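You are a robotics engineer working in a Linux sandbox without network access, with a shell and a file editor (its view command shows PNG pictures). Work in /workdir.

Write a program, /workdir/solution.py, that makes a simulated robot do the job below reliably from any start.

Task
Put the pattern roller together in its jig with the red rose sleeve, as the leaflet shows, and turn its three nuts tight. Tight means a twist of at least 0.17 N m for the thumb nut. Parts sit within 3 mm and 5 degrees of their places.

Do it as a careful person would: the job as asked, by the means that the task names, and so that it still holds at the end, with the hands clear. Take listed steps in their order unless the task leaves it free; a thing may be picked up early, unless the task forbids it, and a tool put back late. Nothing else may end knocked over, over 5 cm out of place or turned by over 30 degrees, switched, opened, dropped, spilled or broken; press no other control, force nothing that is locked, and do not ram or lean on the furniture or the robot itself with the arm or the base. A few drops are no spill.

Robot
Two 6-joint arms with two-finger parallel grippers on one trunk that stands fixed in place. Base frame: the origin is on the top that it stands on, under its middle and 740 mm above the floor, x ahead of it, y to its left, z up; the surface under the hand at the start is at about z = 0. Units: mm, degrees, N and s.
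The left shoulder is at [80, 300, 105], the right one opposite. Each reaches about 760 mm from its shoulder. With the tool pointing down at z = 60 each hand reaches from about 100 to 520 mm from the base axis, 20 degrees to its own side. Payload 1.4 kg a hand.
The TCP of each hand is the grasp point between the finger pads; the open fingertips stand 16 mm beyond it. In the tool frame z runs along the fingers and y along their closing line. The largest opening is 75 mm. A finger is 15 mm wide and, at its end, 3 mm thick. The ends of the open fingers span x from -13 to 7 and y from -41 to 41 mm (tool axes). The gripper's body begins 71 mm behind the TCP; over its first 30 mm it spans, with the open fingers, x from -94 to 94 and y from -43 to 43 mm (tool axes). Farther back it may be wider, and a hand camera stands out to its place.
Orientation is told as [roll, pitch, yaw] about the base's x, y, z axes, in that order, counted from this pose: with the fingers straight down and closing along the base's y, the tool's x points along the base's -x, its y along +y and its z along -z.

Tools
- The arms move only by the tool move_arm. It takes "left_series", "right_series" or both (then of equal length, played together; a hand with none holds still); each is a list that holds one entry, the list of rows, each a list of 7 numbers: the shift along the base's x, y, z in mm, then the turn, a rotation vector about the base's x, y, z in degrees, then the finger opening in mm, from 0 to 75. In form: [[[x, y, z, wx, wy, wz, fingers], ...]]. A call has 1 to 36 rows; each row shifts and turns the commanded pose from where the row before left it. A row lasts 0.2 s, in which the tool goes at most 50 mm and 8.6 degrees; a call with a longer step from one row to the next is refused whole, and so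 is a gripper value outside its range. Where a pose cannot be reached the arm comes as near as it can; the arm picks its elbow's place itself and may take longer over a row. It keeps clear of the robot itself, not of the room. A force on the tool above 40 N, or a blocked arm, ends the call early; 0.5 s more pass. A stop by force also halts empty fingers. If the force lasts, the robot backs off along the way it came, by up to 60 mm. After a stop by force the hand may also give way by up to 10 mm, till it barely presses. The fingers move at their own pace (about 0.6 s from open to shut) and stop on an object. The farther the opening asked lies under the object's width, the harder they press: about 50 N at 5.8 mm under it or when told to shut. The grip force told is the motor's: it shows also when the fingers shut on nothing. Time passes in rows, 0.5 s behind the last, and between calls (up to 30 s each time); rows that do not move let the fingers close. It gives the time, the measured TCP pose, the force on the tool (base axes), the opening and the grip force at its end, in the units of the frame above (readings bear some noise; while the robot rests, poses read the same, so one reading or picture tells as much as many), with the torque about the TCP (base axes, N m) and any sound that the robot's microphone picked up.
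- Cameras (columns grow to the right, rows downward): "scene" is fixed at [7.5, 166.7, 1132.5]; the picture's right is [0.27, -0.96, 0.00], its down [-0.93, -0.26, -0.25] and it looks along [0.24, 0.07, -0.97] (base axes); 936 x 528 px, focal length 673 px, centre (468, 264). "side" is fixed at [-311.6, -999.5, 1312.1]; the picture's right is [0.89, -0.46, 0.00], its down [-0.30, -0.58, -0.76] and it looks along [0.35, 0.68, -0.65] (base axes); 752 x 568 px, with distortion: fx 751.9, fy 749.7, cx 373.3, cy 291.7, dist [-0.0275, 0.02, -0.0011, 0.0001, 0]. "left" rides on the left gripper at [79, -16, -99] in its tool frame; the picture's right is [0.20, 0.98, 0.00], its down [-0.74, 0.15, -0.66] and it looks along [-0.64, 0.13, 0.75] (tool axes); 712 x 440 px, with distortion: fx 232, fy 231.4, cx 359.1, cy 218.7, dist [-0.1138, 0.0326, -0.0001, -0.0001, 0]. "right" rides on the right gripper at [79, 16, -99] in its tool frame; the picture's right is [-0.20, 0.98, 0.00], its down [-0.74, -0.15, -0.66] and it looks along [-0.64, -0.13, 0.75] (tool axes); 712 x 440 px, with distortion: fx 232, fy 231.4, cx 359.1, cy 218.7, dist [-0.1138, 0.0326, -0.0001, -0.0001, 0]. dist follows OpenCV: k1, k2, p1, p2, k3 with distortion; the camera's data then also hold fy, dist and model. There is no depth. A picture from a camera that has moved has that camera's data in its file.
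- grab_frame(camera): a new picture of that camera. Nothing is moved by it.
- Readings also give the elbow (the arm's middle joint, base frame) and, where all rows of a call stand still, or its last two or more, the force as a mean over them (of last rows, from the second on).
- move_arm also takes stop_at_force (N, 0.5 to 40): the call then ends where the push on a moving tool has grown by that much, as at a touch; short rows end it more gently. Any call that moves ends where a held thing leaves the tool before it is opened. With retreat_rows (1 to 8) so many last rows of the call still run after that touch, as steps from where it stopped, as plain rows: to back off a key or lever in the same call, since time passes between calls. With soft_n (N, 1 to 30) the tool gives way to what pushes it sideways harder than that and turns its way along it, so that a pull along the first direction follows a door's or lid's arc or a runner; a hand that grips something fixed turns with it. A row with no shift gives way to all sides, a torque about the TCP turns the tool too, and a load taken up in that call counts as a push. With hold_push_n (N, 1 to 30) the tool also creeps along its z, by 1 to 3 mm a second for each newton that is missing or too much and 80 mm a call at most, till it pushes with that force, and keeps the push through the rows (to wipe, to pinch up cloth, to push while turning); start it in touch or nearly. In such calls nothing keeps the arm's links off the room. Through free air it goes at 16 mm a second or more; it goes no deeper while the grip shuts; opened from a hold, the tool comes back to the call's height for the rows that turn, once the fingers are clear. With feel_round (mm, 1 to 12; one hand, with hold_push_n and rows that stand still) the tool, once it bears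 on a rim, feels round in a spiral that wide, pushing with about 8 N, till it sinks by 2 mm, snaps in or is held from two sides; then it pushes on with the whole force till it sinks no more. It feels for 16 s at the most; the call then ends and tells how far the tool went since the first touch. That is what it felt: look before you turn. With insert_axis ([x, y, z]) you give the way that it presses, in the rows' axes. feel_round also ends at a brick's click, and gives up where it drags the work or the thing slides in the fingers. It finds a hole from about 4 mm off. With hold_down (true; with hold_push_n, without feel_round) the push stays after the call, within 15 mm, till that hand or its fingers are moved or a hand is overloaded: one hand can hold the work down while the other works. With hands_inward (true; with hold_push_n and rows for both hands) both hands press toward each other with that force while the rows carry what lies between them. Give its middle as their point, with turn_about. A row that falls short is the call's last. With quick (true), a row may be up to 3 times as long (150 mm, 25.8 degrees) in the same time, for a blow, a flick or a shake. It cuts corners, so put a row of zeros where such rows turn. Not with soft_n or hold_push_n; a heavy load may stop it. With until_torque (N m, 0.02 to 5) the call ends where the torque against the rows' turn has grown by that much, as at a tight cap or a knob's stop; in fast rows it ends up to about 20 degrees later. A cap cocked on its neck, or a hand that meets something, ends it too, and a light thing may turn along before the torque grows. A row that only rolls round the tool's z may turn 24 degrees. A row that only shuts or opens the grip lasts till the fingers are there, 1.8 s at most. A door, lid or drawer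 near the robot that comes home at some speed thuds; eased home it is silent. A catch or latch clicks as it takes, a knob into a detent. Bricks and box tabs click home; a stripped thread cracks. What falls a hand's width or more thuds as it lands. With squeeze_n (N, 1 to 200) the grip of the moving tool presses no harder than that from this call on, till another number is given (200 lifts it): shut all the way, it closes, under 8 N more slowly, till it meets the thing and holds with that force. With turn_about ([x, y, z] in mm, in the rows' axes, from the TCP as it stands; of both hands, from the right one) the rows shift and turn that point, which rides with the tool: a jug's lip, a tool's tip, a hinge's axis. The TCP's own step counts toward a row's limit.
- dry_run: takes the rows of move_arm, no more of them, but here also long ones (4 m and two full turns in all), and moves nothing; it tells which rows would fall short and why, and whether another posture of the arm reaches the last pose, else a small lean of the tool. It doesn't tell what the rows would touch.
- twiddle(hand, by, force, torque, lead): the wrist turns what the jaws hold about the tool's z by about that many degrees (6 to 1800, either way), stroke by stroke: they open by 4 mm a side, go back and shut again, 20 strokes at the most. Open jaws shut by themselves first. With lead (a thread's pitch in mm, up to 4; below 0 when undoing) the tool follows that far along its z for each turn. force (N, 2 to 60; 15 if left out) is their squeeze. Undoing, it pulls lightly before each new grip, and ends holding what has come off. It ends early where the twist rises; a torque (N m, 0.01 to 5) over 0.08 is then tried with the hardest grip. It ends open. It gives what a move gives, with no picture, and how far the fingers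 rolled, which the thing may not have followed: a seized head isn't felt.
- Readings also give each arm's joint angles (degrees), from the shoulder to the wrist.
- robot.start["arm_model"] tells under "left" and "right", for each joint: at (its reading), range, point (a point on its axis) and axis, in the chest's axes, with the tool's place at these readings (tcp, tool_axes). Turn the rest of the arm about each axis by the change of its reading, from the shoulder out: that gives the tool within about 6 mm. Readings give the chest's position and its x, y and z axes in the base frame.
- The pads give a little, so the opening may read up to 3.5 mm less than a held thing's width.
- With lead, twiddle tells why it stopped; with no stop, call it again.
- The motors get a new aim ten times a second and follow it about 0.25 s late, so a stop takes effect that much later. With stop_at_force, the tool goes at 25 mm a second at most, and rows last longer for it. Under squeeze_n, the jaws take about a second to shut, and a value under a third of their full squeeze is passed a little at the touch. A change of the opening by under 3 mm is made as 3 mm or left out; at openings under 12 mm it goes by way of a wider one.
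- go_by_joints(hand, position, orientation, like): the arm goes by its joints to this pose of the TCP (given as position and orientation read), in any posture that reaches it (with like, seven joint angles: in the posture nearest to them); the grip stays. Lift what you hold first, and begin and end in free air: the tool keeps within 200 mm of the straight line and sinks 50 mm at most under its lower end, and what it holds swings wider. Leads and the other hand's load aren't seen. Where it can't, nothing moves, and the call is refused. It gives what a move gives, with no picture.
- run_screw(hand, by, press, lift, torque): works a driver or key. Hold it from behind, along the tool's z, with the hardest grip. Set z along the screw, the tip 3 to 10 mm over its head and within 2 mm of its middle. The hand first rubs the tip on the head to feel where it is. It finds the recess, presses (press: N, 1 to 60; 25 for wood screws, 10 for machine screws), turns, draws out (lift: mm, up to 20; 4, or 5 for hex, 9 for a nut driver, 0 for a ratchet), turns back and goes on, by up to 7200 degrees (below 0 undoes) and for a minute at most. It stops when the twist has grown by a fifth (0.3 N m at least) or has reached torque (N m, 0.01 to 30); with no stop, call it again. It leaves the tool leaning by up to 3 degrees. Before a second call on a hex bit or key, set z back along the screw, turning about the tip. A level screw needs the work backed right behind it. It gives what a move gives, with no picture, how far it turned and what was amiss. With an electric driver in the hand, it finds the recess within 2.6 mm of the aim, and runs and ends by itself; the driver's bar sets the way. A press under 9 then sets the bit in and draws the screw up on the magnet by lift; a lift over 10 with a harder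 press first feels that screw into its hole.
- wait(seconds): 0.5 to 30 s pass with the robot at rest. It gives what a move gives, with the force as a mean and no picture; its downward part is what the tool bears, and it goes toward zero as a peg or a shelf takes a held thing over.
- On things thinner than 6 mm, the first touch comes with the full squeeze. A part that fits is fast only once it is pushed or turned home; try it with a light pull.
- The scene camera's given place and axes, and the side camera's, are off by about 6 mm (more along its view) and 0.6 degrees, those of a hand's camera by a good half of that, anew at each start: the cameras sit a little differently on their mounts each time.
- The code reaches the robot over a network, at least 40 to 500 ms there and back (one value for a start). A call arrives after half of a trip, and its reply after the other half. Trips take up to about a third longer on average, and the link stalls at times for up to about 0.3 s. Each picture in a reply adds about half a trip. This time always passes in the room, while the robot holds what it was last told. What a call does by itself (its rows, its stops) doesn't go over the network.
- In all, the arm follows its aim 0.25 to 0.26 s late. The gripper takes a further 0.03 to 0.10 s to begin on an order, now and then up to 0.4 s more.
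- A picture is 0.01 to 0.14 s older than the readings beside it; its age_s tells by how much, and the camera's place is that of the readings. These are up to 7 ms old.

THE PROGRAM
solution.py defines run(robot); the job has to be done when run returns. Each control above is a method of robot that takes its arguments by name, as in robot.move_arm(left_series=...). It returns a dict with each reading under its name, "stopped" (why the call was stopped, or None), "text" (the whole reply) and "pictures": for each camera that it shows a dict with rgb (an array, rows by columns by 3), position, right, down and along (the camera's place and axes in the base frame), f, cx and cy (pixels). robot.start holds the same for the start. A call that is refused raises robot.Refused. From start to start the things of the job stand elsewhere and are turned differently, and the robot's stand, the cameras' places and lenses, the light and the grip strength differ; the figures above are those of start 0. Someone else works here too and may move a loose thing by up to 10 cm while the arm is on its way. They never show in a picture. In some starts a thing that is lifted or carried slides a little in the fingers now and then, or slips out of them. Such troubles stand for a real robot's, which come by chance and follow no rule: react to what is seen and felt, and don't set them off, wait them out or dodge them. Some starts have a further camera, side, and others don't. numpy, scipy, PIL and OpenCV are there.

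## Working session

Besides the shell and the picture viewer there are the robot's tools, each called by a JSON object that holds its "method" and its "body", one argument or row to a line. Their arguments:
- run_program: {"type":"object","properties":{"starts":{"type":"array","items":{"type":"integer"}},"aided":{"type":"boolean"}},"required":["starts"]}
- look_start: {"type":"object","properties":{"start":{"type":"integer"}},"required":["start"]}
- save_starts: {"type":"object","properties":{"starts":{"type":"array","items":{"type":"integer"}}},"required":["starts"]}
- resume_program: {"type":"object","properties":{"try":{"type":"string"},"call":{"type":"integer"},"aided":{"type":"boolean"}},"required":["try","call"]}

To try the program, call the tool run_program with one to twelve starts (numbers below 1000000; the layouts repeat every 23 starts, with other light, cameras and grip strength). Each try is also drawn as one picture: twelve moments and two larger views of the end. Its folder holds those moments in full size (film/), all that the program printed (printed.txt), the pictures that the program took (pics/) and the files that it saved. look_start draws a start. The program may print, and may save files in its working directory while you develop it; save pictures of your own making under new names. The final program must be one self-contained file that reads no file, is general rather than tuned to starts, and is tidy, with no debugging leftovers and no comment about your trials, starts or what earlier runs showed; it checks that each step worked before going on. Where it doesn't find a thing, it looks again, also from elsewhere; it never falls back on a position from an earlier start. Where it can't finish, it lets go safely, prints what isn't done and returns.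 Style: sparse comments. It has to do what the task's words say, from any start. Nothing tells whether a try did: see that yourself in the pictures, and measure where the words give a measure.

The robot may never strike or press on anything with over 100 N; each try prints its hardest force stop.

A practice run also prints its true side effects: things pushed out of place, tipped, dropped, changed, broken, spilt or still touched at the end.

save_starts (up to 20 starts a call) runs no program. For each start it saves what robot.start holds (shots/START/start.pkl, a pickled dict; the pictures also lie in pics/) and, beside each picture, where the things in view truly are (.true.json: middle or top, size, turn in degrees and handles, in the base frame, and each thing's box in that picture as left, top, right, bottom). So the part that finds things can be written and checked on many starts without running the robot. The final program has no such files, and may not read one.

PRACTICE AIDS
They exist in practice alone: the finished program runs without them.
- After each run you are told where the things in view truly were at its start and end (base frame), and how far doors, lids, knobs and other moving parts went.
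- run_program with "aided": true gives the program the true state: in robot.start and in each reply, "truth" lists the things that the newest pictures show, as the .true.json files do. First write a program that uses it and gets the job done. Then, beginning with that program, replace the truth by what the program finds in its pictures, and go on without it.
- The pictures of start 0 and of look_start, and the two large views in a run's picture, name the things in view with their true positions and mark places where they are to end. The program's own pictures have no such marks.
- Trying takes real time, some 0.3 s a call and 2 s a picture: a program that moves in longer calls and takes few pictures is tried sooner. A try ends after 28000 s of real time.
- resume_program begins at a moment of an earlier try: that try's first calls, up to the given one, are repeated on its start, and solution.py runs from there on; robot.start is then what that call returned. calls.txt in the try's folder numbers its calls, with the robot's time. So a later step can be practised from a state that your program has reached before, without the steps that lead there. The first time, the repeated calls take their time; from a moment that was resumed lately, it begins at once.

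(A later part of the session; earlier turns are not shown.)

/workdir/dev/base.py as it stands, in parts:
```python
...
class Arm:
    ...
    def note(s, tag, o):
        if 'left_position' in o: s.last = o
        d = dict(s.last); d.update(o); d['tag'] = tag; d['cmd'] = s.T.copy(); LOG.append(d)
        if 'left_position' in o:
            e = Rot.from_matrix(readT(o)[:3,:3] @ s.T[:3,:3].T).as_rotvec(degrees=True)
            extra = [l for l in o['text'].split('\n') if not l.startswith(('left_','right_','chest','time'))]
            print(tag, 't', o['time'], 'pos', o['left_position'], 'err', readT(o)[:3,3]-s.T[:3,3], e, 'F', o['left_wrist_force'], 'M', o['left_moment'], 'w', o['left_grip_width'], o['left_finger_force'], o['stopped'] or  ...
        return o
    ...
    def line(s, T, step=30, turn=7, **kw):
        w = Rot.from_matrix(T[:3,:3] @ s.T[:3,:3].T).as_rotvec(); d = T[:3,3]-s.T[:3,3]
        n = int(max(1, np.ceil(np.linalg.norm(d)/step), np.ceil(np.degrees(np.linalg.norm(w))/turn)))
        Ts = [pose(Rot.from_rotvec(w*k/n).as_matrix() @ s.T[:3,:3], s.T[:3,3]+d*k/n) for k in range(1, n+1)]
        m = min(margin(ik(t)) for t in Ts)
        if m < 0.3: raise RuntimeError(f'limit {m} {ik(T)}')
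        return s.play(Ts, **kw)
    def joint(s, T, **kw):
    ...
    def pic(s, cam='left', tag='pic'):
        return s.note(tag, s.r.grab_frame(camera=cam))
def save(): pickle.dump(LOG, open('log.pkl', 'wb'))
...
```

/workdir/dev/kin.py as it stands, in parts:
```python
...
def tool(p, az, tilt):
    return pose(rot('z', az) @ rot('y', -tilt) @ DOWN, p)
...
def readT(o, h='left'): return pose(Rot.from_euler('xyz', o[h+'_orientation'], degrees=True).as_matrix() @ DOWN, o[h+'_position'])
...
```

{"method": "run_program", "body": {
  "starts": [0,13,7],
  "aided": true
}}

```text
start 0: the program crashed; ended at 15 s after 12 calls; force stops 0; side effects: none; picture: runs/005_start0/film.png
truly, at the start (base frame, mm): wooden core middle [441.0, 454.0, 50.0], turned -51.0 degrees; rose sleeve middle [132.0, 606.0, 48.0], turned 119.0 degrees; foam roller middle [247.0, 632.0, 50.0], turned 160.0 degrees; wooden handle middle [388.0, 349.0, 51.0], turned -28.0 degrees; side plate middle [424.0, 199.0, 18.0], turned -62.0 degrees; thumb nut middle [241.0, 169.0, 7.0], turned -121.0 degrees; thumb nut middle [192.0, 219.0, 7.0], turned -20.0 degrees; thumb nut middle [229.0, 285.0, 7.0], turned -64.0 degrees; roller frame middle [325.0, 350.0, 74.0], turned -90.0 degrees; plate rest middle [424.0, 199.0, 7.0], turned -62.0 degrees; roller leaflet middle [600.0, 333.0, 133.0], turned -92.0 degrees; door leaflet middle [614.0, -340.0, 133.0], turned -90.0 degrees; long beading strip middle [345.0, -118.0, 8.0], turned 0.0 degrees; long beading strip middle [345.0, -70.0, 8.0], turned 2.0 degrees; corner rose middle [385.0, 50.0, 10.0], turned -87.0 degrees; corner rose middle [450.0, 50.0, 10.0], turned -92.0 degrees
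truly, at the end (base frame, mm): wooden core middle [441.0, 454.0, 50.0], turned -51.0 degrees; rose sleeve middle [132.0, 606.0, 48.0], turned 119.0 degrees; foam roller middle [247.0, 632.0, 50.0], turned 160.0 degrees; wooden handle middle [388.0, 349.0, 51.0], turned -28.0 degrees; side plate middle [424.0, 199.0, 18.0], turned -62.0 degrees; thumb nut middle [241.0, 169.0, 7.0], turned -121.0 degrees; thumb nut middle [192.0, 219.0, 7.0], turned -20.0 degrees; thumb nut middle [229.0, 285.0, 7.0], turned -64.0 degrees; roller frame middle [325.0, 350.0, 74.0], turned -90.0 degrees; door leaflet middle [614.0, -340.0, 133.0], turned -90.0 degrees; long beading strip middle [345.0, -118.0, 8.0], turned 0.0 degrees; long beading strip middle [345.0, -70.0, 8.0], turned 2.0 degrees; plate rest middle [424.0, 199.0, 7.0], turned -62.0 degrees; roller leaflet middle [600.0, 333.0, 133.0], turned -92.0 degrees; corner rose middle [385.0, -12.0, 10.0], turned -94.0 degrees; corner rose middle [450.0, -12.0, 10.0], turned -85.0 degrees
go t 0.9 pos [398.4, 298.4, 149.9] err [ 0.   0.2 -0.1] [-0.  -0.   0.1] F [4.5, 0.6, 1.2] M [-0.02, 0.0, -0.01] w 74.9 0.1  ["left joints allow a turn about the tool's z of: [120.0, -120.0]"]
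go t 2.2 pos [398.3, 298.4, 228.4] err [-0.1  0.2 -1.6] [0.  0.4 0. ] F [-1.3, 0.8, -1.4] M [-0.04, -0.01, 0.01] w 74.9 0.0  ["left joints allow a turn about the tool's z of: [120.0, -120.0]"]
go t 3.9 pos [325.0, 349.5, 229.8] err [ 0.  -0.5 -0.2] [ 0.2 -0.1 -0.2] F [0.6, 0.2, -0.2] M [-0.01, -0.02, 0.03] w 74.9 0.1  ["left joints allow a turn about the tool's z of: [120.0, -120.0]"]
go t 5.8 pos [324.1, 418.1, 231.3] err [-0.9  0.1  1.3] [ 0.4 -0.1  0.1] F [-1.0, -0.3, -0.7] M [0.0, -0.02, 0.01] w 74.9 0.1  ["left joints allow a turn about the tool's z of: [110.0, -140.0]"]
go t 7.9 pos [324.7, 416.8, 230.1] err [-0.3 -1.2  0.1] [-0.3  0.  -0.2] F [1.1, 0.4, -0.2] M [-0.01, 0.04, 0.0] w 74.9 0.0  ["left joints allow a turn about the tool's z of: [140.0, -100.0]"]
go t 10.9 pos [327.1, 282.3, 231.1] err [2.1 0.3 1.1] [ 0.1 -0.1  0.3] F [0.9, -0.2, 0.9] M [0.01, 0.01, -0.01] w 74.9 0.2  ["left joints allow a turn about the tool's z of: [100.0, -140.0]"]
go t 14.7 pos [325.9, 365.5, 229.8] err [ 0.9 -0.5 -0.2] [ 0.   0.1 -0.2] F [1.1, -1.2, -0.2] M [-0.04, -0.02, -0.01] w 74.9 0.0  ["left joints allow a turn about the tool's z of: [200.0, -50.0]"]
Traceback (most recent call last):
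  File "solution.py", line 90, in run
    a.joint(tool([jx+dx, jy+dy, z], azj+az, t), extra=2); a.pic()
    ~~~~~~~^^^^^^^^^^^^^^^^^^^^^^^^^^^^^^^^^^^^^^^^^^^^^
  File "solution.py", line 68, in joint
    if margin(b) < 0.3: raise RuntimeError(f'limit {b}')
                        ^^^^^^^^^^^^^^^^^^^^^^^^^^^^^^^^
RuntimeError: limit [-28.   -3.7  85.9  88.   53.1 -74. ]

start 13: the program ran to its end; ended at 58 s after 47 calls; force stops 0; side effects: none; picture: runs/005_start13/film.png
truly, at the start (base frame, mm): wooden core middle [281.0, 490.0, 50.0], turned 54.0 degrees; rose sleeve middle [239.0, 286.0, 48.0], turned -9.0 degrees; foam roller middle [317.0, 383.0, 50.0], turned -121.0 degrees; wooden handle middle [388.0, 208.0, 51.0], turned -80.0 degrees; side plate middle [443.0, 48.0, 18.0], turned -105.0 degrees; thumb nut middle [168.0, 349.0, 7.0], turned 159.0 degrees; thumb nut middle [152.0, 141.0, 7.0], turned 107.0 degrees; thumb nut middle [249.0, 175.0, 7.0], turned -67.0 degrees; long beading strip middle [345.0, -268.0, 8.0], turned 0.0 degrees; roller frame middle [325.0, 200.0, 74.0], turned -90.0 degrees; long beading strip middle [345.0, -220.0, 8.0], turned 2.0 degrees; corner rose middle [385.0, -162.0, 10.0], turned -94.0 degrees; ribbed sleeve middle [395.0, 470.0, 48.0], turned 0.0 degrees; corner rose middle [450.0, -162.0, 10.0], turned -85.0 degrees; roller leaflet middle [610.0, 215.0, 133.0], turned -89.0 degrees; short beading strip middle [275.0, -160.0, 8.0], turned -88.0 degrees
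truly, at the end (base frame, mm): wooden core middle [281.0, 490.0, 50.0], turned 54.0 degrees; rose sleeve middle [239.0, 286.0, 48.0], turned -9.0 degrees; foam roller middle [317.0, 383.0, 50.0], turned -121.0 degrees; wooden handle middle [388.0, 208.0, 51.0], turned -80.0 degrees; side plate middle [443.0, 48.0, 18.0], turned -105.0 degrees; thumb nut middle [168.0, 349.0, 7.0], turned 159.0 degrees; thumb nut middle [152.0, 141.0, 7.0], turned 107.0 degrees; thumb nut middle [249.0, 175.0, 7.0], turned -67.0 degrees; long beading strip middle [345.0, -268.0, 8.0], turned 0.0 degrees; long beading strip middle [345.0, -220.0, 8.0], turned 2.0 degrees; corner rose middle [385.0, -162.0, 10.0], turned -94.0 degrees; corner rose middle [450.0, -162.0, 10.0], turned -85.0 degrees; short beading strip middle [275.0, -160.0, 8.0], turned -88.0 degrees; corner rose middle [385.0, -100.0, 10.0], turned -87.0 degrees; corner rose middle [450.0, -100.0, 10.0], turned -92.0 degrees; short beading strip middle [275.0, -105.0, 8.0], turned -91.0 degrees
3.8, 201.7, 200.3] err [-1.2  1.7  0.3] [ 0.1  0.4 -0.2] F [1.3, -0.6, 0.8] M [-0.01, 0.01, -0.01] w 75.0 0.0  ["left joints allow a turn about the tool's z of: [130.0, -120.0]"]
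go t 25.2 pos [326.1, 199.4, 164.6] err [ 1.1 -0.6 -0.4] [ 0.1 -0.4  0.1] F [-1.1, -0.1, -1.6] M [0.02, 0.01, -0.02] w 75.0 0.0  ["left joints allow a turn about the tool's z of: [120.0, -120.0]"]
go t 28.0 pos [324.4, 199.8, 164.7] err [-0.6 -0.2 -0.3] [ 0.1  0.2 -0. ] F [2.0, -0.9, 0.9] M [0.05, 0.03, 0.01] w 75.0 0.0  ["left joints allow a turn about the tool's z of: [180.0, -60.0]"]
go t 32.3 pos [324.8, 200.0, 165.0] err [-0.2  0.   0. ] [0.1 0.2 0.3] F [-0.7, 0.5, -0.8] M [0.06, 0.02, 0.0] w 75.0 0.1  ["left joints allow a turn about the tool's z of: [60.0, -180.0]"]
go t 34.7 pos [326.0, 199.8, 165.3] err [ 1.  -0.2  0.3] [0.1 0.4 0.1] F [1.3, -1.1, 0.0] M [0.01, -0.01, -0.02] w 75.0 0.1  ["left joints allow a turn about the tool's z of: [20.0, -220.0]"]
go t 41.0 pos [325.4, 200.1, 165.7] err [0.4 0.1 0.7] [ 0.1  0.1 -0.1] F [0.9, -0.4, 0.5] M [-0.03, 0.03, -0.02] w 75.0 0.0  ["left joints allow a turn about the tool's z of: [220.0, -20.0]"]
go t 44.8 pos [325.3, 200.0, 229.4] err [ 0.3  0.  -0.6] [-0.   0.2  0.3] F [-0.5, -0.4, -0.1] M [0.02, 0.04, 0.0] w 75.0 0.1  ["left joints allow a turn about the tool's z of: [120.0, -120.0]"]
go t 46.5 pos [386.8, 199.8, 301.5] err [ 1.8 -0.2  1.5] [-0.  -0.6  0.2] F [-2.1, -0.4, -1.6] M [0.03, 0.0, 0.0] w 75.0 0.1  ["left joints allow a turn about the tool's z of: [120.0, -130.0]"]
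go t 48.3 pos [324.5, 200.0, 229.5] err [-0.5  0.  -0.5] [ 0.   0.1 -0. ] F [-1.2, 1.9, -2.8] M [-0.08, -0.01, -0.01] w 75.0 0.0  ["left joints allow a turn about the tool's z of: [120.0, -120.0]"]
go t 50.5 pos [324.6, 200.4, 229.5] err [-0.4  0.4 -0.5] [0.  0.1 0.1] F [0.0, 0.2, -0.3] M [-0.02, -0.02, -0.02] w 0.0 41.9  ["left joints allow a turn about the tool's z of: [120.0, -120.0]"]
go t 52.6 pos [324.6, 200.5, 229.4] err [-0.4  0.5 -0.6] [0.  0.1 0.1] F [0.3, 0.9, -0.2] M [0.04, 0.01, 0.0] w 40.0 0.0  ["left joints allow a turn about the tool's z of: [120.0, -120.0]"]
go t 55.2 pos [298.1, -1.0, 251.0] err [-1.9 -1.   1. ] [ 0.   0.1 -0.1] F [0.3, -0.4, 1.0] M [0.0, 0.03, -0.02] w 75.0 0.0  ["left joints allow a turn about the tool's z of: [120.0, -120.0]"]
go t 58.0 pos [250.0, 0.1, 249.6] err [-0.   0.1 -0.4] [ 0.4  0.  -0. ] F [1.3, 0.2, 1.2] M [0.03, -0.01, -0.03] w 75.0 0.1  ["left joints allow a turn about the tool's z of: [120.0, -110.0]"]

start 7: the program ran to its end; ended at 60 s after 47 calls; force stops 0; side effects: none; picture: runs/005_start7/film.png
truly, at the start (base frame, mm): wooden core middle [114.0, 571.0, 50.0], turned 91.0 degrees; rose sleeve middle [136.0, 737.0, 48.0], turned 123.0 degrees; foam roller middle [200.0, 433.0, 50.0], turned -146.0 degrees; wooden handle middle [224.0, 227.0, 51.0], turned 95.0 degrees; side plate middle [365.0, 272.0, 18.0], turned -75.0 degrees; thumb nut middle [403.0, 459.0, 7.0], turned 171.0 degrees; thumb nut middle [85.0, 483.0, 7.0], turned 89.0 degrees; thumb nut middle [139.0, 286.0, 7.0], turned -161.0 degrees; plate rest middle [365.0, 272.0, 7.0], turned -75.0 degrees; door leaflet middle [564.0, -240.0, 133.0], turned -90.0 degrees; corner rose middle [400.0, 150.0, 10.0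], turned -92.0 degrees; corner rose middle [335.0, 150.0, 10.0], turned -87.0 degrees; roller frame middle [275.0, 450.0, 74.0], turned -90.0 degrees; corner rose middle [400.0, 88.0, 10.0], turned -85.0 degrees; roller leaflet middle [552.0, 486.0, 133.0], turned -93.0 degrees; corner rose middle [335.0, 88.0, 10.0], turned -94.0 degrees
truly, at the end (base frame, mm): wooden core middle [114.0, 571.0, 50.0], turned 91.0 degrees; rose sleeve middle [136.0, 737.0, 48.0], turned 123.0 degrees; foam roller middle [200.0, 433.0, 50.0], turned -146.0 degrees; wooden handle middle [224.0, 227.0, 51.0], turned 95.0 degrees; side plate middle [365.0, 272.0, 18.0], turned -75.0 degrees; thumb nut middle [403.0, 459.0, 7.0], turned 171.0 degrees; thumb nut middle [85.0, 483.0, 7.0], turned 89.0 degrees; thumb nut middle [139.0, 286.0, 7.0], turned -161.0 degrees; door leaflet middle [564.0, -240.0, 133.0], turned -90.0 degrees; knob holder middle [385.0, -525.0, 13.0], turned -90.0 degrees; long beading strip middle [295.0, -18.0, 8.0], turned 0.0 degrees; long beading strip middle [295.0, 30.0, 8.0], turned 2.0 degrees; short beading strip middle [225.0, 90.0, 8.0], turned -88.0 degrees; corner rose middle [335.0, 88.0, 10.0], turned -94.0 degrees; short beading strip middle [225.0, 145.0, 8.0], turned -91.0 degrees; cork block middle [235.0, -525.0, 20.0], turned 2.0 degrees
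224.4, 451.1, 200.4] err [-0.6  1.1  0.4] [0.2 0.2 0.3] F [1.1, 1.0, 0.8] M [0.01, -0.03, -0.01] w 75.0 0.0  ["left joints allow a turn about the tool's z of: [120.0, -130.0]"]
go t 25.4 pos [273.8, 450.2, 165.7] err [-1.2  0.2  0.7] [-0.  0. -0.] F [-1.2, -1.4, -0.8] M [-0.02, -0.01, -0.03] w 75.0 0.1  ["left joints allow a turn about the tool's z of: [120.0, -120.0]"]
go t 28.2 pos [274.5, 450.2, 164.9] err [-0.5  0.2 -0.1] [-0.2  0.3 -0.4] F [1.5, 0.5, -0.1] M [-0.05, 0.02, -0.03] w 75.0 0.1  ["left joints allow a turn about the tool's z of: [180.0, -60.0]"]
go t 32.5 pos [274.3, 451.3, 164.9] err [-0.7  1.3 -0.1] [-0.1  0.3  0.4] F [1.0, 1.5, 1.0] M [-0.02, 0.03, 0.04] w 75.0 0.1  ["left joints allow a turn about the tool's z of: [60.0, -180.0]"]
go t 34.8 pos [275.1, 450.7, 164.9] err [ 0.1  0.7 -0.1] [ 0.  -0.   0.2] F [1.8, 0.7, 1.4] M [0.03, 0.02, -0.02] w 75.0 0.1  ["left joints allow a turn about the tool's z of: [20.0, -220.0]"]
go t 41.2 pos [273.2, 450.6, 164.4] err [-1.8  0.6 -0.6] [-0.  -0.1 -0.2] F [-0.4, -1.1, -1.1] M [0.0, 0.04, 0.02] w 75.0 0.1  ["left joints allow a turn about the tool's z of: [220.0, -20.0]"]
go t 44.9 pos [273.8, 449.7, 230.6] err [-1.2 -0.3  0.6] [0.  0.1 0. ] F [0.2, 1.1, 0.2] M [0.04, -0.02, 0.0] w 75.0 0.1  ["left joints allow a turn about the tool's z of: [120.0, -120.0]"]
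go t 46.7 pos [334.5, 448.4, 302.1] err [-0.5 -1.6  2.1] [-0.3  0.  -0.5] F [-0.8, -0.2, -2.3] M [0.0, -0.02, -0.02] w 75.0 0.0  ["left joints allow a turn about the tool's z of: [130.0, -110.0]"]
go t 48.4 pos [276.7, 450.1, 230.3] err [1.7 0.1 0.3] [-0.1  0.1 -0. ] F [0.6, 1.0, 1.0] M [-0.01, 0.02, 0.03] w 75.0 0.0  ["left joints allow a turn about the tool's z of: [120.0, -120.0]"]
go t 50.5 pos [276.3, 450.2, 230.1] err [1.3 0.2 0.1] [-0.1  0.2 -0. ] F [-0.2, 0.1, -0.1] M [0.04, -0.03, 0.04] w 0.0 39.7  ["left joints allow a turn about the tool's z of: [120.0, -120.0]"]
go t 52.4 pos [276.3, 450.2, 230.1] err [1.3 0.2 0.1] [-0.1  0.2 -0.1] F [-0.4, 0.4, 0.8] M [-0.03, 0.01, -0.02] w 40.0 0.0  ["left joints allow a turn about the tool's z of: [120.0, -120.0]"]
go t 57.0 pos [299.8, -0.3, 250.5] err [-0.2 -0.3  0.5] [ 0.1 -0.1 -0.2] F [-1.2, 1.3, -1.1] M [-0.01, 0.0, -0.03] w 75.0 0.0  ["left joints allow a turn about the tool's z of: [120.0, -120.0]"]
go t 59.7 pos [247.6, -1.0, 249.2] err [-2.4 -1.  -0.8] [-0.1  0.6 -0.1] F [0.5, -0.9, 1.8] M [0.03, 0.05, 0.02] w 75.0 0.2  ["left joints allow a turn about the tool's z of: [120.0, -110.0]"]
```

```bash
cd /workdir; cat > dev/mont.py <<'E'
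import cv2,numpy as np,sys
def mont(ims,cols,out,scale=1):
    ims=[cv2.imread(i) if isinstance(i,str) else i for i in ims]
    h=max(i.shape[0] for i in ims);w=max(i.shape[1] for i in ims)
    ims=[cv2.copyMakeBorder(i,0,h-i.shape[0],0,w-i.shape[1],0) for i in ims]
    while len(ims)%cols: ims.append(ims[0]*0)
    m=np.vstack([np.hstack(ims[i:i+cols]) for i in range(0,len(ims),cols)])
    if scale!=1: m=cv2.resize(m,None,fx=scale,fy=scale,interpolation=cv2.INTER_CUBIC if scale>1 else cv2.INTER_AREA)
    cv2.imwrite(out,m)
if __name__=='__main__': mont(sys.argv[3:],int(sys.argv[1]),'/workdir/pics/t.png',float(sys.argv[2]))
E
ls runs/005_start7/pics/*.png | xargs -n1 basename | tr '\n' ' '; cd runs/005_start7/pics; f=(*_left.png); python3 ../../../dev/mont.py 2 1 ${f[1]} ${f[2]} ${f[5]} ${f[6]} ${f[9]} ${f[17]}
```

```text
000_left.png 000_right.png 000_scene.png 000_side.png 004_left.png 007_left.png 009_left.png 011_left.png 014_left.png 016_left.png 019_left.png 021_left.png 023_left.png 026_left.png 028_left.png 031_left.png 034_left.png 036_left.png 039_left.png 041_left.png 043_left.png 046_left.png 048_left.png 049_right.png 050_scene.png 051_side.png 053_left.png 054_scene.png 055_side.png 
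```

View /workdir/pics/t.png

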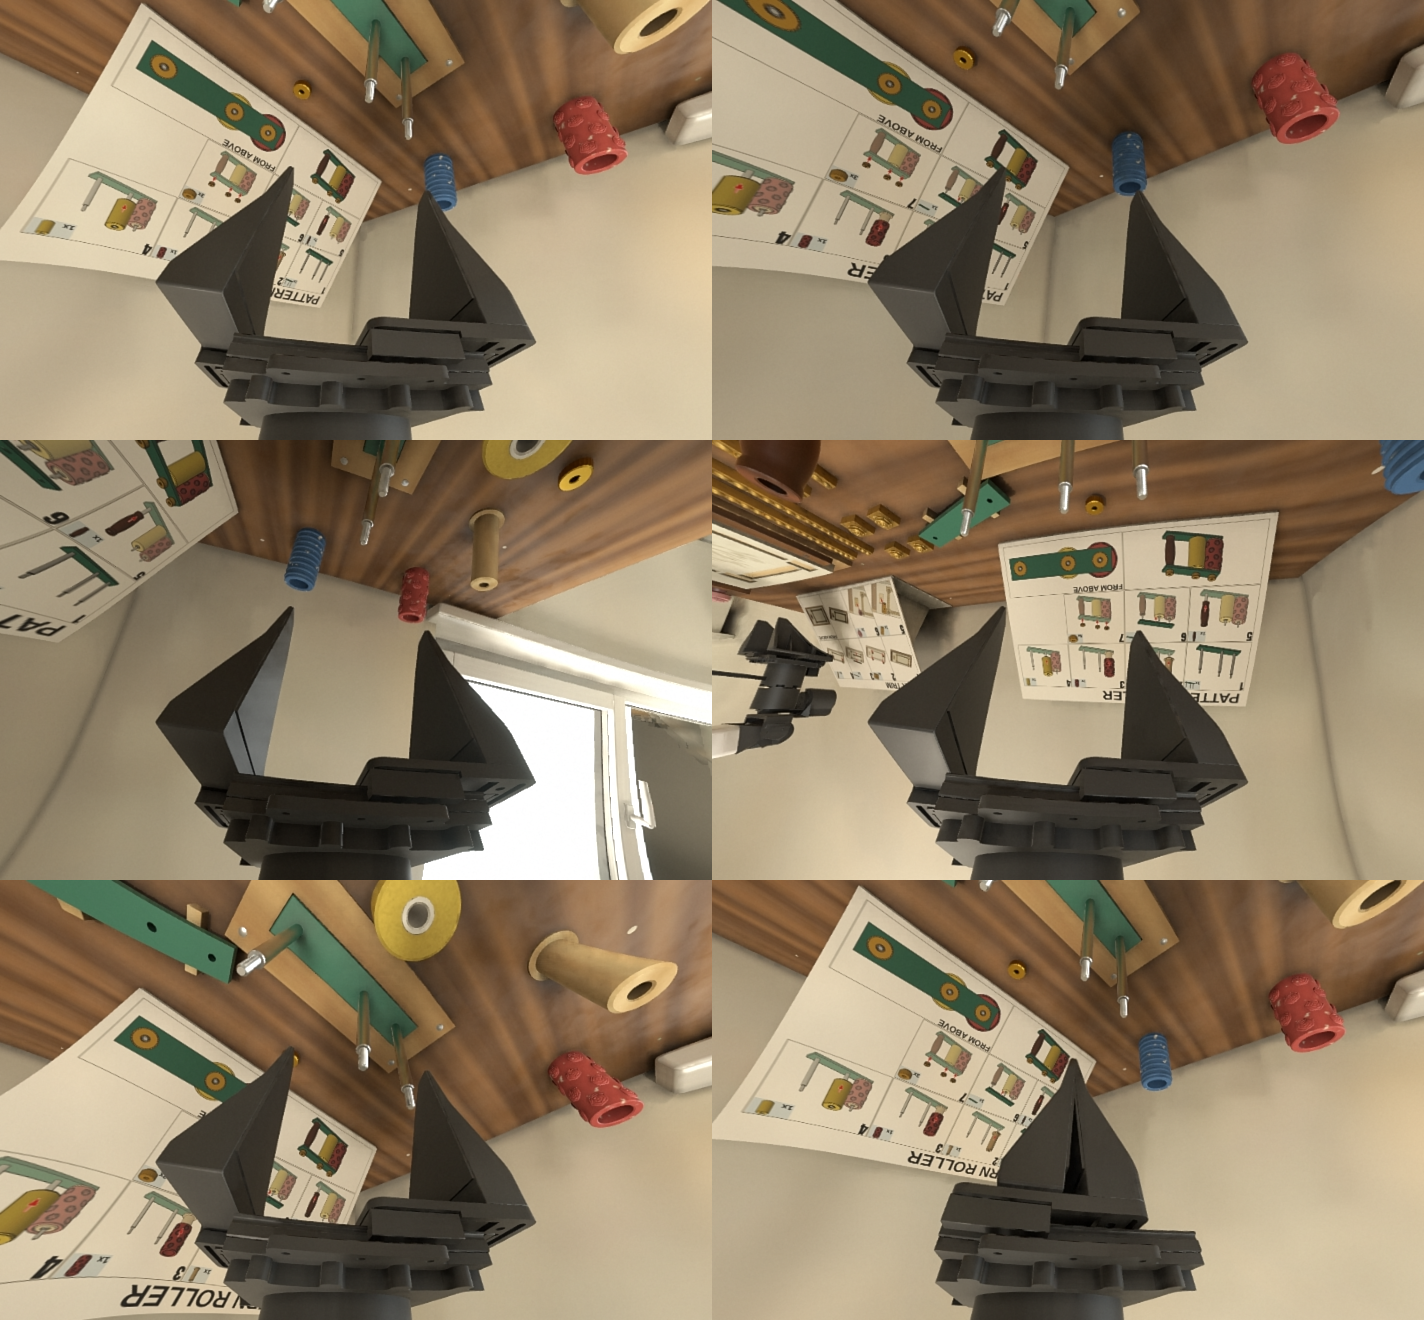

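```bash
cd /workdir; python3 - <<'E'
import sys; sys.path.insert(0,'dev')
from kin import *; import pickle,cv2
from mont import mont
ims=[]
for run in ('005_start7','005_start13'):
  L=pickle.load(open(f'runs/{run}/log.pkl','rb'))
  for o in L[-7:]:
    for c,p in o['pictures'].items():
        if c in('scene','side'):
            T=readT(o); X=T[:3,:3]@[0,0,-80]+T[:3,3]-p['position']; z=X@p['along']
            u,v=int(p['cx']+p['f']*(X@p['right'])/z),int(p['cy']+p['f']*(X@p['down'])/z)
            r=int(170*p['f']/z)
            im=cv2.copyMakeBorder(p['rgb'][...,::-1],300,300,300,300,0)[v+300-r:v+300+r,u+300-r:u+300+r]
            ims.append(cv2.resize((255*(im/255)**.6).astype('uint8'),(440,440),interpolation=cv2.INTER_CUBIC))
mont(ims,4,'pics/t.png')
E
```

```text
(no output)
```

View /workdir/pics/t.png

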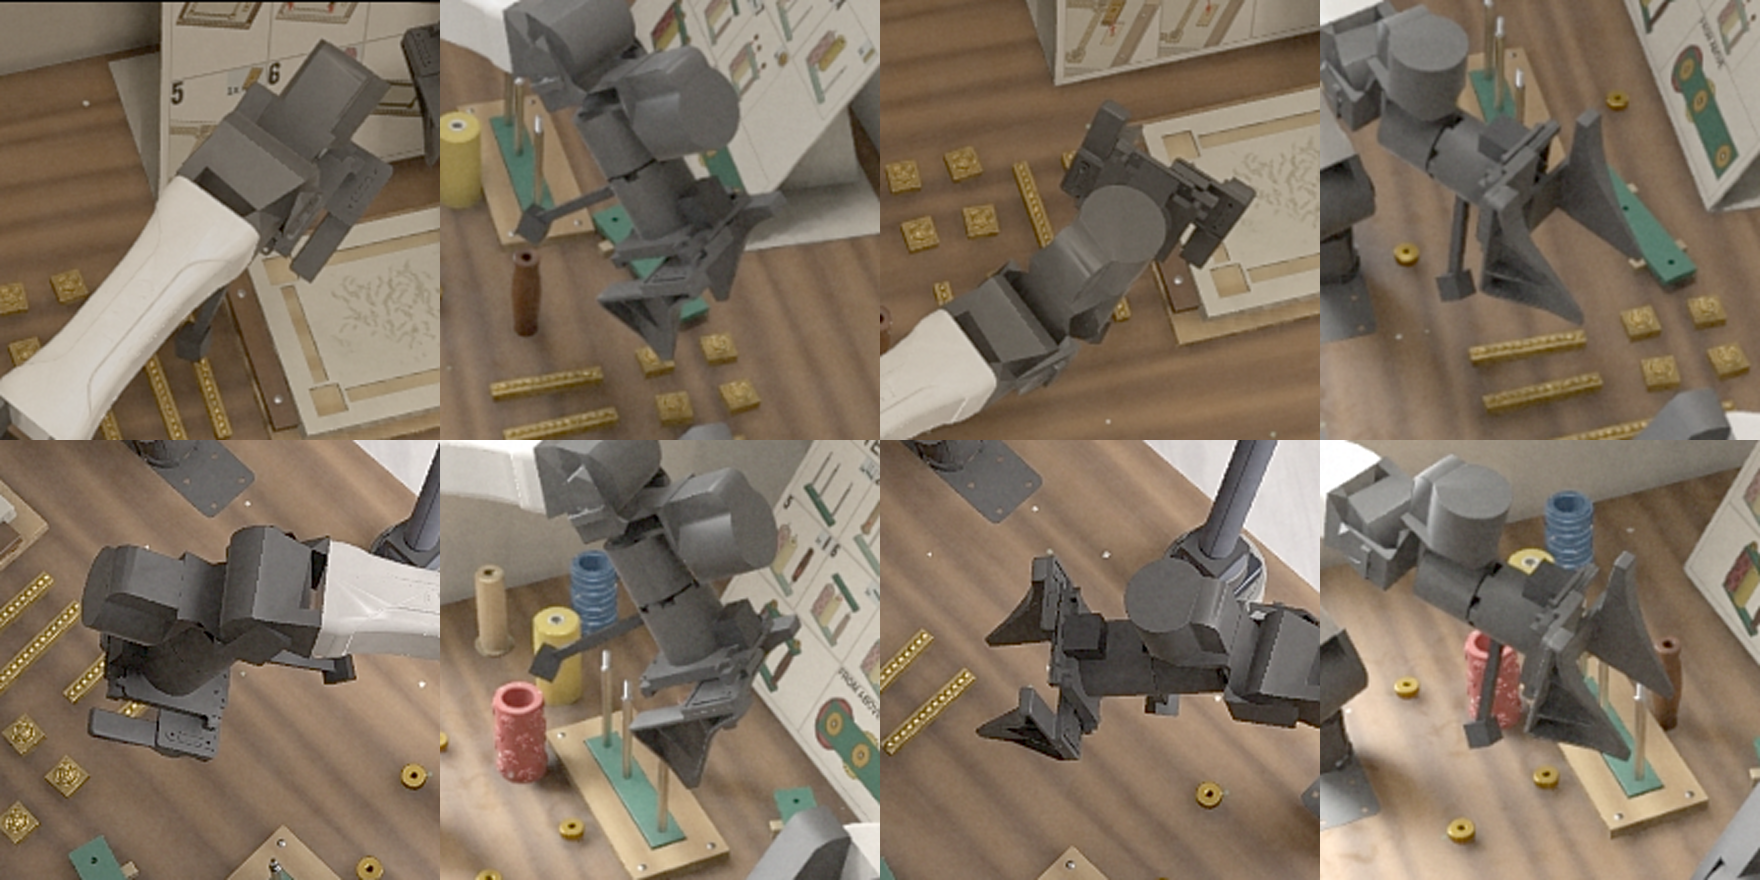

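```bash
cd /workdir; sed -i "s|            print(tag, 't'|            say(tag, 't'|; s|if not l.startswith(('left_',|if not l.startswith(('left joints', 'left_',|" dev/base.py; cat >> dev/base.py <<'E'
def say(*a):
    with open('out.txt', 'a') as f: print(*a, file=f)
E
cat > dev/e3.py <<'E'
def rmove(robot, a, T):
    T0 = readT(a.last, 'right')
    w = Rot.from_matrix(T[:3,:3] @ T0[:3,:3].T).as_rotvec(degrees=True); d = T[:3,3]-T0[:3,3]
    n = int(max(1, np.ceil(np.linalg.norm(d)/30), np.ceil(np.linalg.norm(w)/7)))
    o = robot.move_arm(right_series=[[[*map(float, d/n), *map(float, w/n), 75]]*n]); a.note('r', o); say(o['right_position'], o['right_orientation'])
def run(robot):
    a = Arm(robot)
    try:
        p = a.T[:3,3]
        a.line(tool([p[0], p[1], 150], 0, 5))
        a.line(tool([p[0], p[1], 230], 0, 25))
        rmove(robot, a, tool([390, -298, 155], 0, 5))
        rmove(robot, a, tool([300, -200, 130], 60, 10))
        rmove(robot, a, tool([300, -90, 130], 90, 15))
        for az in (0, -90, -45):
            a.joint(tool([300, 30, 160], az, 0), extra=2); a.pic('right'); a.pic()
        a.g = 0
        a.joint(tool([300, 30, 160], -90, 0), extra=4); a.pic('right'); a.pic()
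    finally:
        save()
E
cat dev/kin.py dev/base.py dev/e3.py > solution.py
```

```text
(no output)
```

{"method": "run_program", "body": {
  "starts": [14],
  "aided": true
}}

```text
start 14: the program crashed; ended at 8 s after 5 calls; force stops 0; side effects: none; picture: runs/006_start14/film.png
truly, at the start (base frame, mm): wooden core middle [317.0, 586.0, 50.0], turned 171.0 degrees; rose sleeve middle [183.0, 730.0, 48.0], turned -180.0 degrees; foam roller middle [430.0, 559.0, 50.0], turned -23.0 degrees; wooden handle middle [168.0, 192.0, 51.0], turned 110.0 degrees; side plate middle [403.0, 216.0, 18.0], turned -89.0 degrees; thumb nut middle [395.0, 433.0, 7.0], turned -6.0 degrees; thumb nut middle [229.0, 368.0, 7.0], turned -56.0 degrees; thumb nut middle [414.0, 342.0, 7.0], turned 145.0 degrees; plate rest middle [403.0, 216.0, 7.0], turned -89.0 degrees; roller frame middle [325.0, 400.0, 74.0], turned -90.0 degrees; door leaflet middle [614.0, -290.0, 133.0], turned -90.0 degrees; corner rose middle [385.0, 100.0, 10.0], turned -87.0 degrees; roller leaflet middle [614.0, 400.0, 133.0], turned -90.0 degrees; corner rose middle [450.0, 100.0, 10.0], turned -92.0 degrees; long beading strip middle [345.0, -68.0, 8.0], turned 0.0 degrees; short beading strip middle [275.0, 95.0, 8.0], turned -91.0 degrees
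truly, at the end (base frame, mm): wooden core middle [317.0, 586.0, 50.0], turned 171.0 degrees; rose sleeve middle [183.0, 730.0, 48.0], turned -180.0 degrees; foam roller middle [430.0, 559.0, 50.0], turned -23.0 degrees; wooden handle middle [168.0, 192.0, 51.0], turned 110.0 degrees; side plate middle [403.0, 216.0, 18.0], turned -89.0 degrees; thumb nut middle [395.0, 433.0, 7.0], turned -6.0 degrees; thumb nut middle [229.0, 368.0, 7.0], turned -56.0 degrees; thumb nut middle [414.0, 342.0, 7.0], turned 145.0 degrees; long beading strip middle [345.0, -68.0, 8.0], turned 0.0 degrees; long beading strip middle [345.0, -20.0, 8.0], turned 2.0 degrees; short beading strip middle [275.0, 40.0, 8.0], turned -88.0 degrees; corner rose middle [385.0, 38.0, 10.0], turned -94.0 degrees; short beading strip middle [275.0, 95.0, 8.0], turned -91.0 degrees; corner rose middle [450.0, 38.0, 10.0], turned -85.0 degrees; roller frame middle [325.0, 400.0, 74.0], turned -90.0 degrees; plate rest middle [403.0, 216.0, 7.0], turned -89.0 degrees
Traceback (most recent call last):
  File "solution.py", line 97, in run
    a.joint(tool([300, 30, 160], az, 0), extra=2); a.pic('right'); a.pic()
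    ~~~~~~~^^^^^^^^^^^^^^^^^^^^^^^^^^^^^^^^^^^^^^
  File "solution.py", line 68, in joint
    if margin(b) < 0.3: raise RuntimeError(f'limit {b}')
                        ^^^^^^^^^^^^^^^^^^^^^^^^^^^^^^^^
RuntimeError: limit [43.6 29.  60.  91.  90.  43.6]
```

```bash
cd /workdir; sed -i 's/tool(\[300, 30, 160\]/tool([270, 70, 145]/g; s/tool(\[300, -90, 130\], 90, 15)/tool([270, -70, 130], 90, 15)/' dev/e3.py; cat dev/kin.py dev/base.py dev/e3.py > solution.py
```

```text
(no output)
```

{"method": "run_program", "body": {
  "starts": [12],
  "aided": true
}}

```text
start 12: the program ran to its end; ended at 16 s after 17 calls; force stops 0; side effects: none; picture: runs/007_start12/film.png
truly, at the start (base frame, mm): wooden core middle [211.0, 505.0, 50.0], turned 124.0 degrees; rose sleeve middle [275.0, 711.0, 48.0], turned -152.0 degrees; foam roller middle [128.0, 474.0, 50.0], turned 71.0 degrees; wooden handle middle [220.0, 307.0, 51.0], turned -171.0 degrees; side plate middle [448.0, 245.0, 18.0], turned -84.0 degrees; thumb nut middle [224.0, 177.0, 7.0], turned -148.0 degrees; thumb nut middle [282.0, 209.0, 7.0], turned 136.0 degrees; thumb nut middle [392.0, 516.0, 7.0], turned -71.0 degrees; plate rest middle [448.0, 245.0, 7.0], turned -84.0 degrees; roller frame middle [325.0, 400.0, 74.0], turned -90.0 degrees; door leaflet middle [614.0, -290.0, 133.0], turned -90.0 degrees; roller leaflet middle [605.0, 377.0, 133.0], turned -92.0 degrees; corner rose middle [385.0, 100.0, 10.0], turned -87.0 degrees; corner rose middle [450.0, 100.0, 10.0], turned -92.0 degrees; long beading strip middle [345.0, -68.0, 8.0], turned 0.0 degrees; short beading strip middle [275.0, 95.0, 8.0], turned -91.0 degrees
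truly, at the end (base frame, mm): wooden core middle [211.0, 505.0, 50.0], turned 124.0 degrees; rose sleeve middle [275.0, 711.0, 48.0], turned -152.0 degrees; foam roller middle [128.0, 474.0, 50.0], turned 71.0 degrees; wooden handle middle [220.0, 307.0, 51.0], turned -171.0 degrees; side plate middle [448.0, 245.0, 18.0], turned -84.0 degrees; thumb nut middle [224.0, 177.0, 7.0], turned -148.0 degrees; thumb nut middle [282.0, 209.0, 7.0], turned 136.0 degrees; thumb nut middle [392.0, 516.0, 7.0], turned -71.0 degrees; short beading strip middle [275.0, 95.0, 8.0], turned -91.0 degrees; long beading strip middle [345.0, -68.0, 8.0], turned 0.0 degrees; short beading strip middle [275.0, 40.0, 8.0], turned -88.0 degrees; long beading strip middle [345.0, -20.0, 8.0], turned 2.0 degrees; corner rose middle [385.0, 100.0, 10.0], turned -87.0 degrees; corner rose middle [385.0, 38.0, 10.0], turned -94.0 degrees; corner rose middle [450.0, 100.0, 10.0], turned -92.0 degrees; corner rose middle [450.0, 38.0, 10.0], turned -85.0 degrees
```

```bash
cd /workdir; d=$(ls -d runs/*_start12 | tail -1); cd $d/pics; f=(*_right.png); python3 ../../../dev/mont.py 2 1.3 ${f[1]} ${f[2]} ${f[3]} ${f[4]}
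```

```text
(no output)
```

View /workdir/pics/t.png

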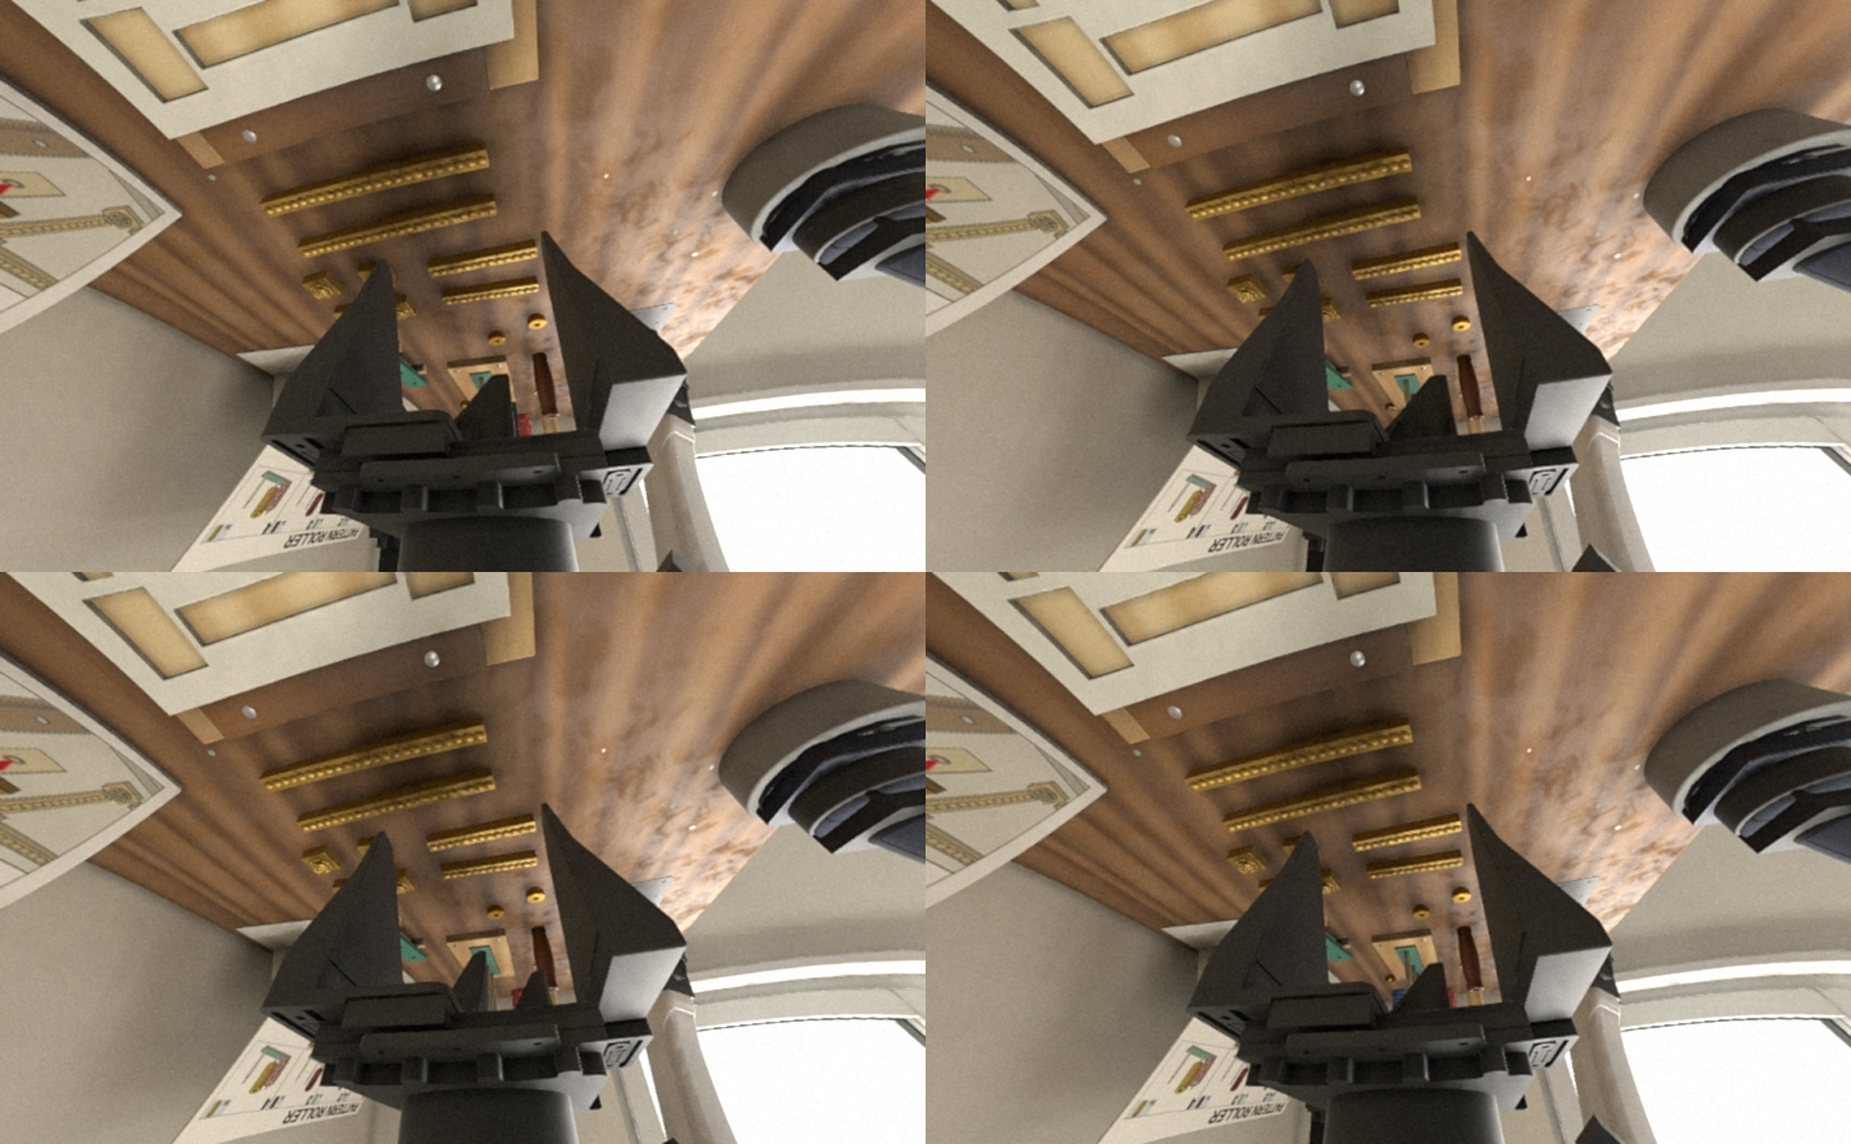

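```bash
cd /workdir; python3 - <<'E'
import sys; sys.path.insert(0,'dev')
import cv2,numpy as np
from mont import mont
ims=[]
for n in ('041','046','043'):
    im=cv2.imread(f'runs/005_start7/pics/{n}_left.png')[150:440,140:560]
    im=cv2.resize((255*np.clip(im/160,0,1)**.7).astype('uint8'),None,fx=2.2,fy=2.2,interpolation=cv2.INTER_CUBIC)
    for x in range(150,560,50): cv2.line(im,(int((x-140+.5)*2.2),0),(int((x-140+.5)*2.2),8),(0,0,255)); cv2.putText(im,str(x),(int((x-140)*2.2),20),0,.4,(0,0,255))
    for y in range(200,440,50): cv2.line(im,(0,int((y-150+.5)*2.2)),(8,int((y-150+.5)*2.2)),(0,0,255)); cv2.putText(im,str(y),(10,int((y-150)*2.2)),0,.4,(0,0,255))
    ims.append(im)
mont(ims[:2],2,'pics/t.png')
E
```

```text
(no output)
```

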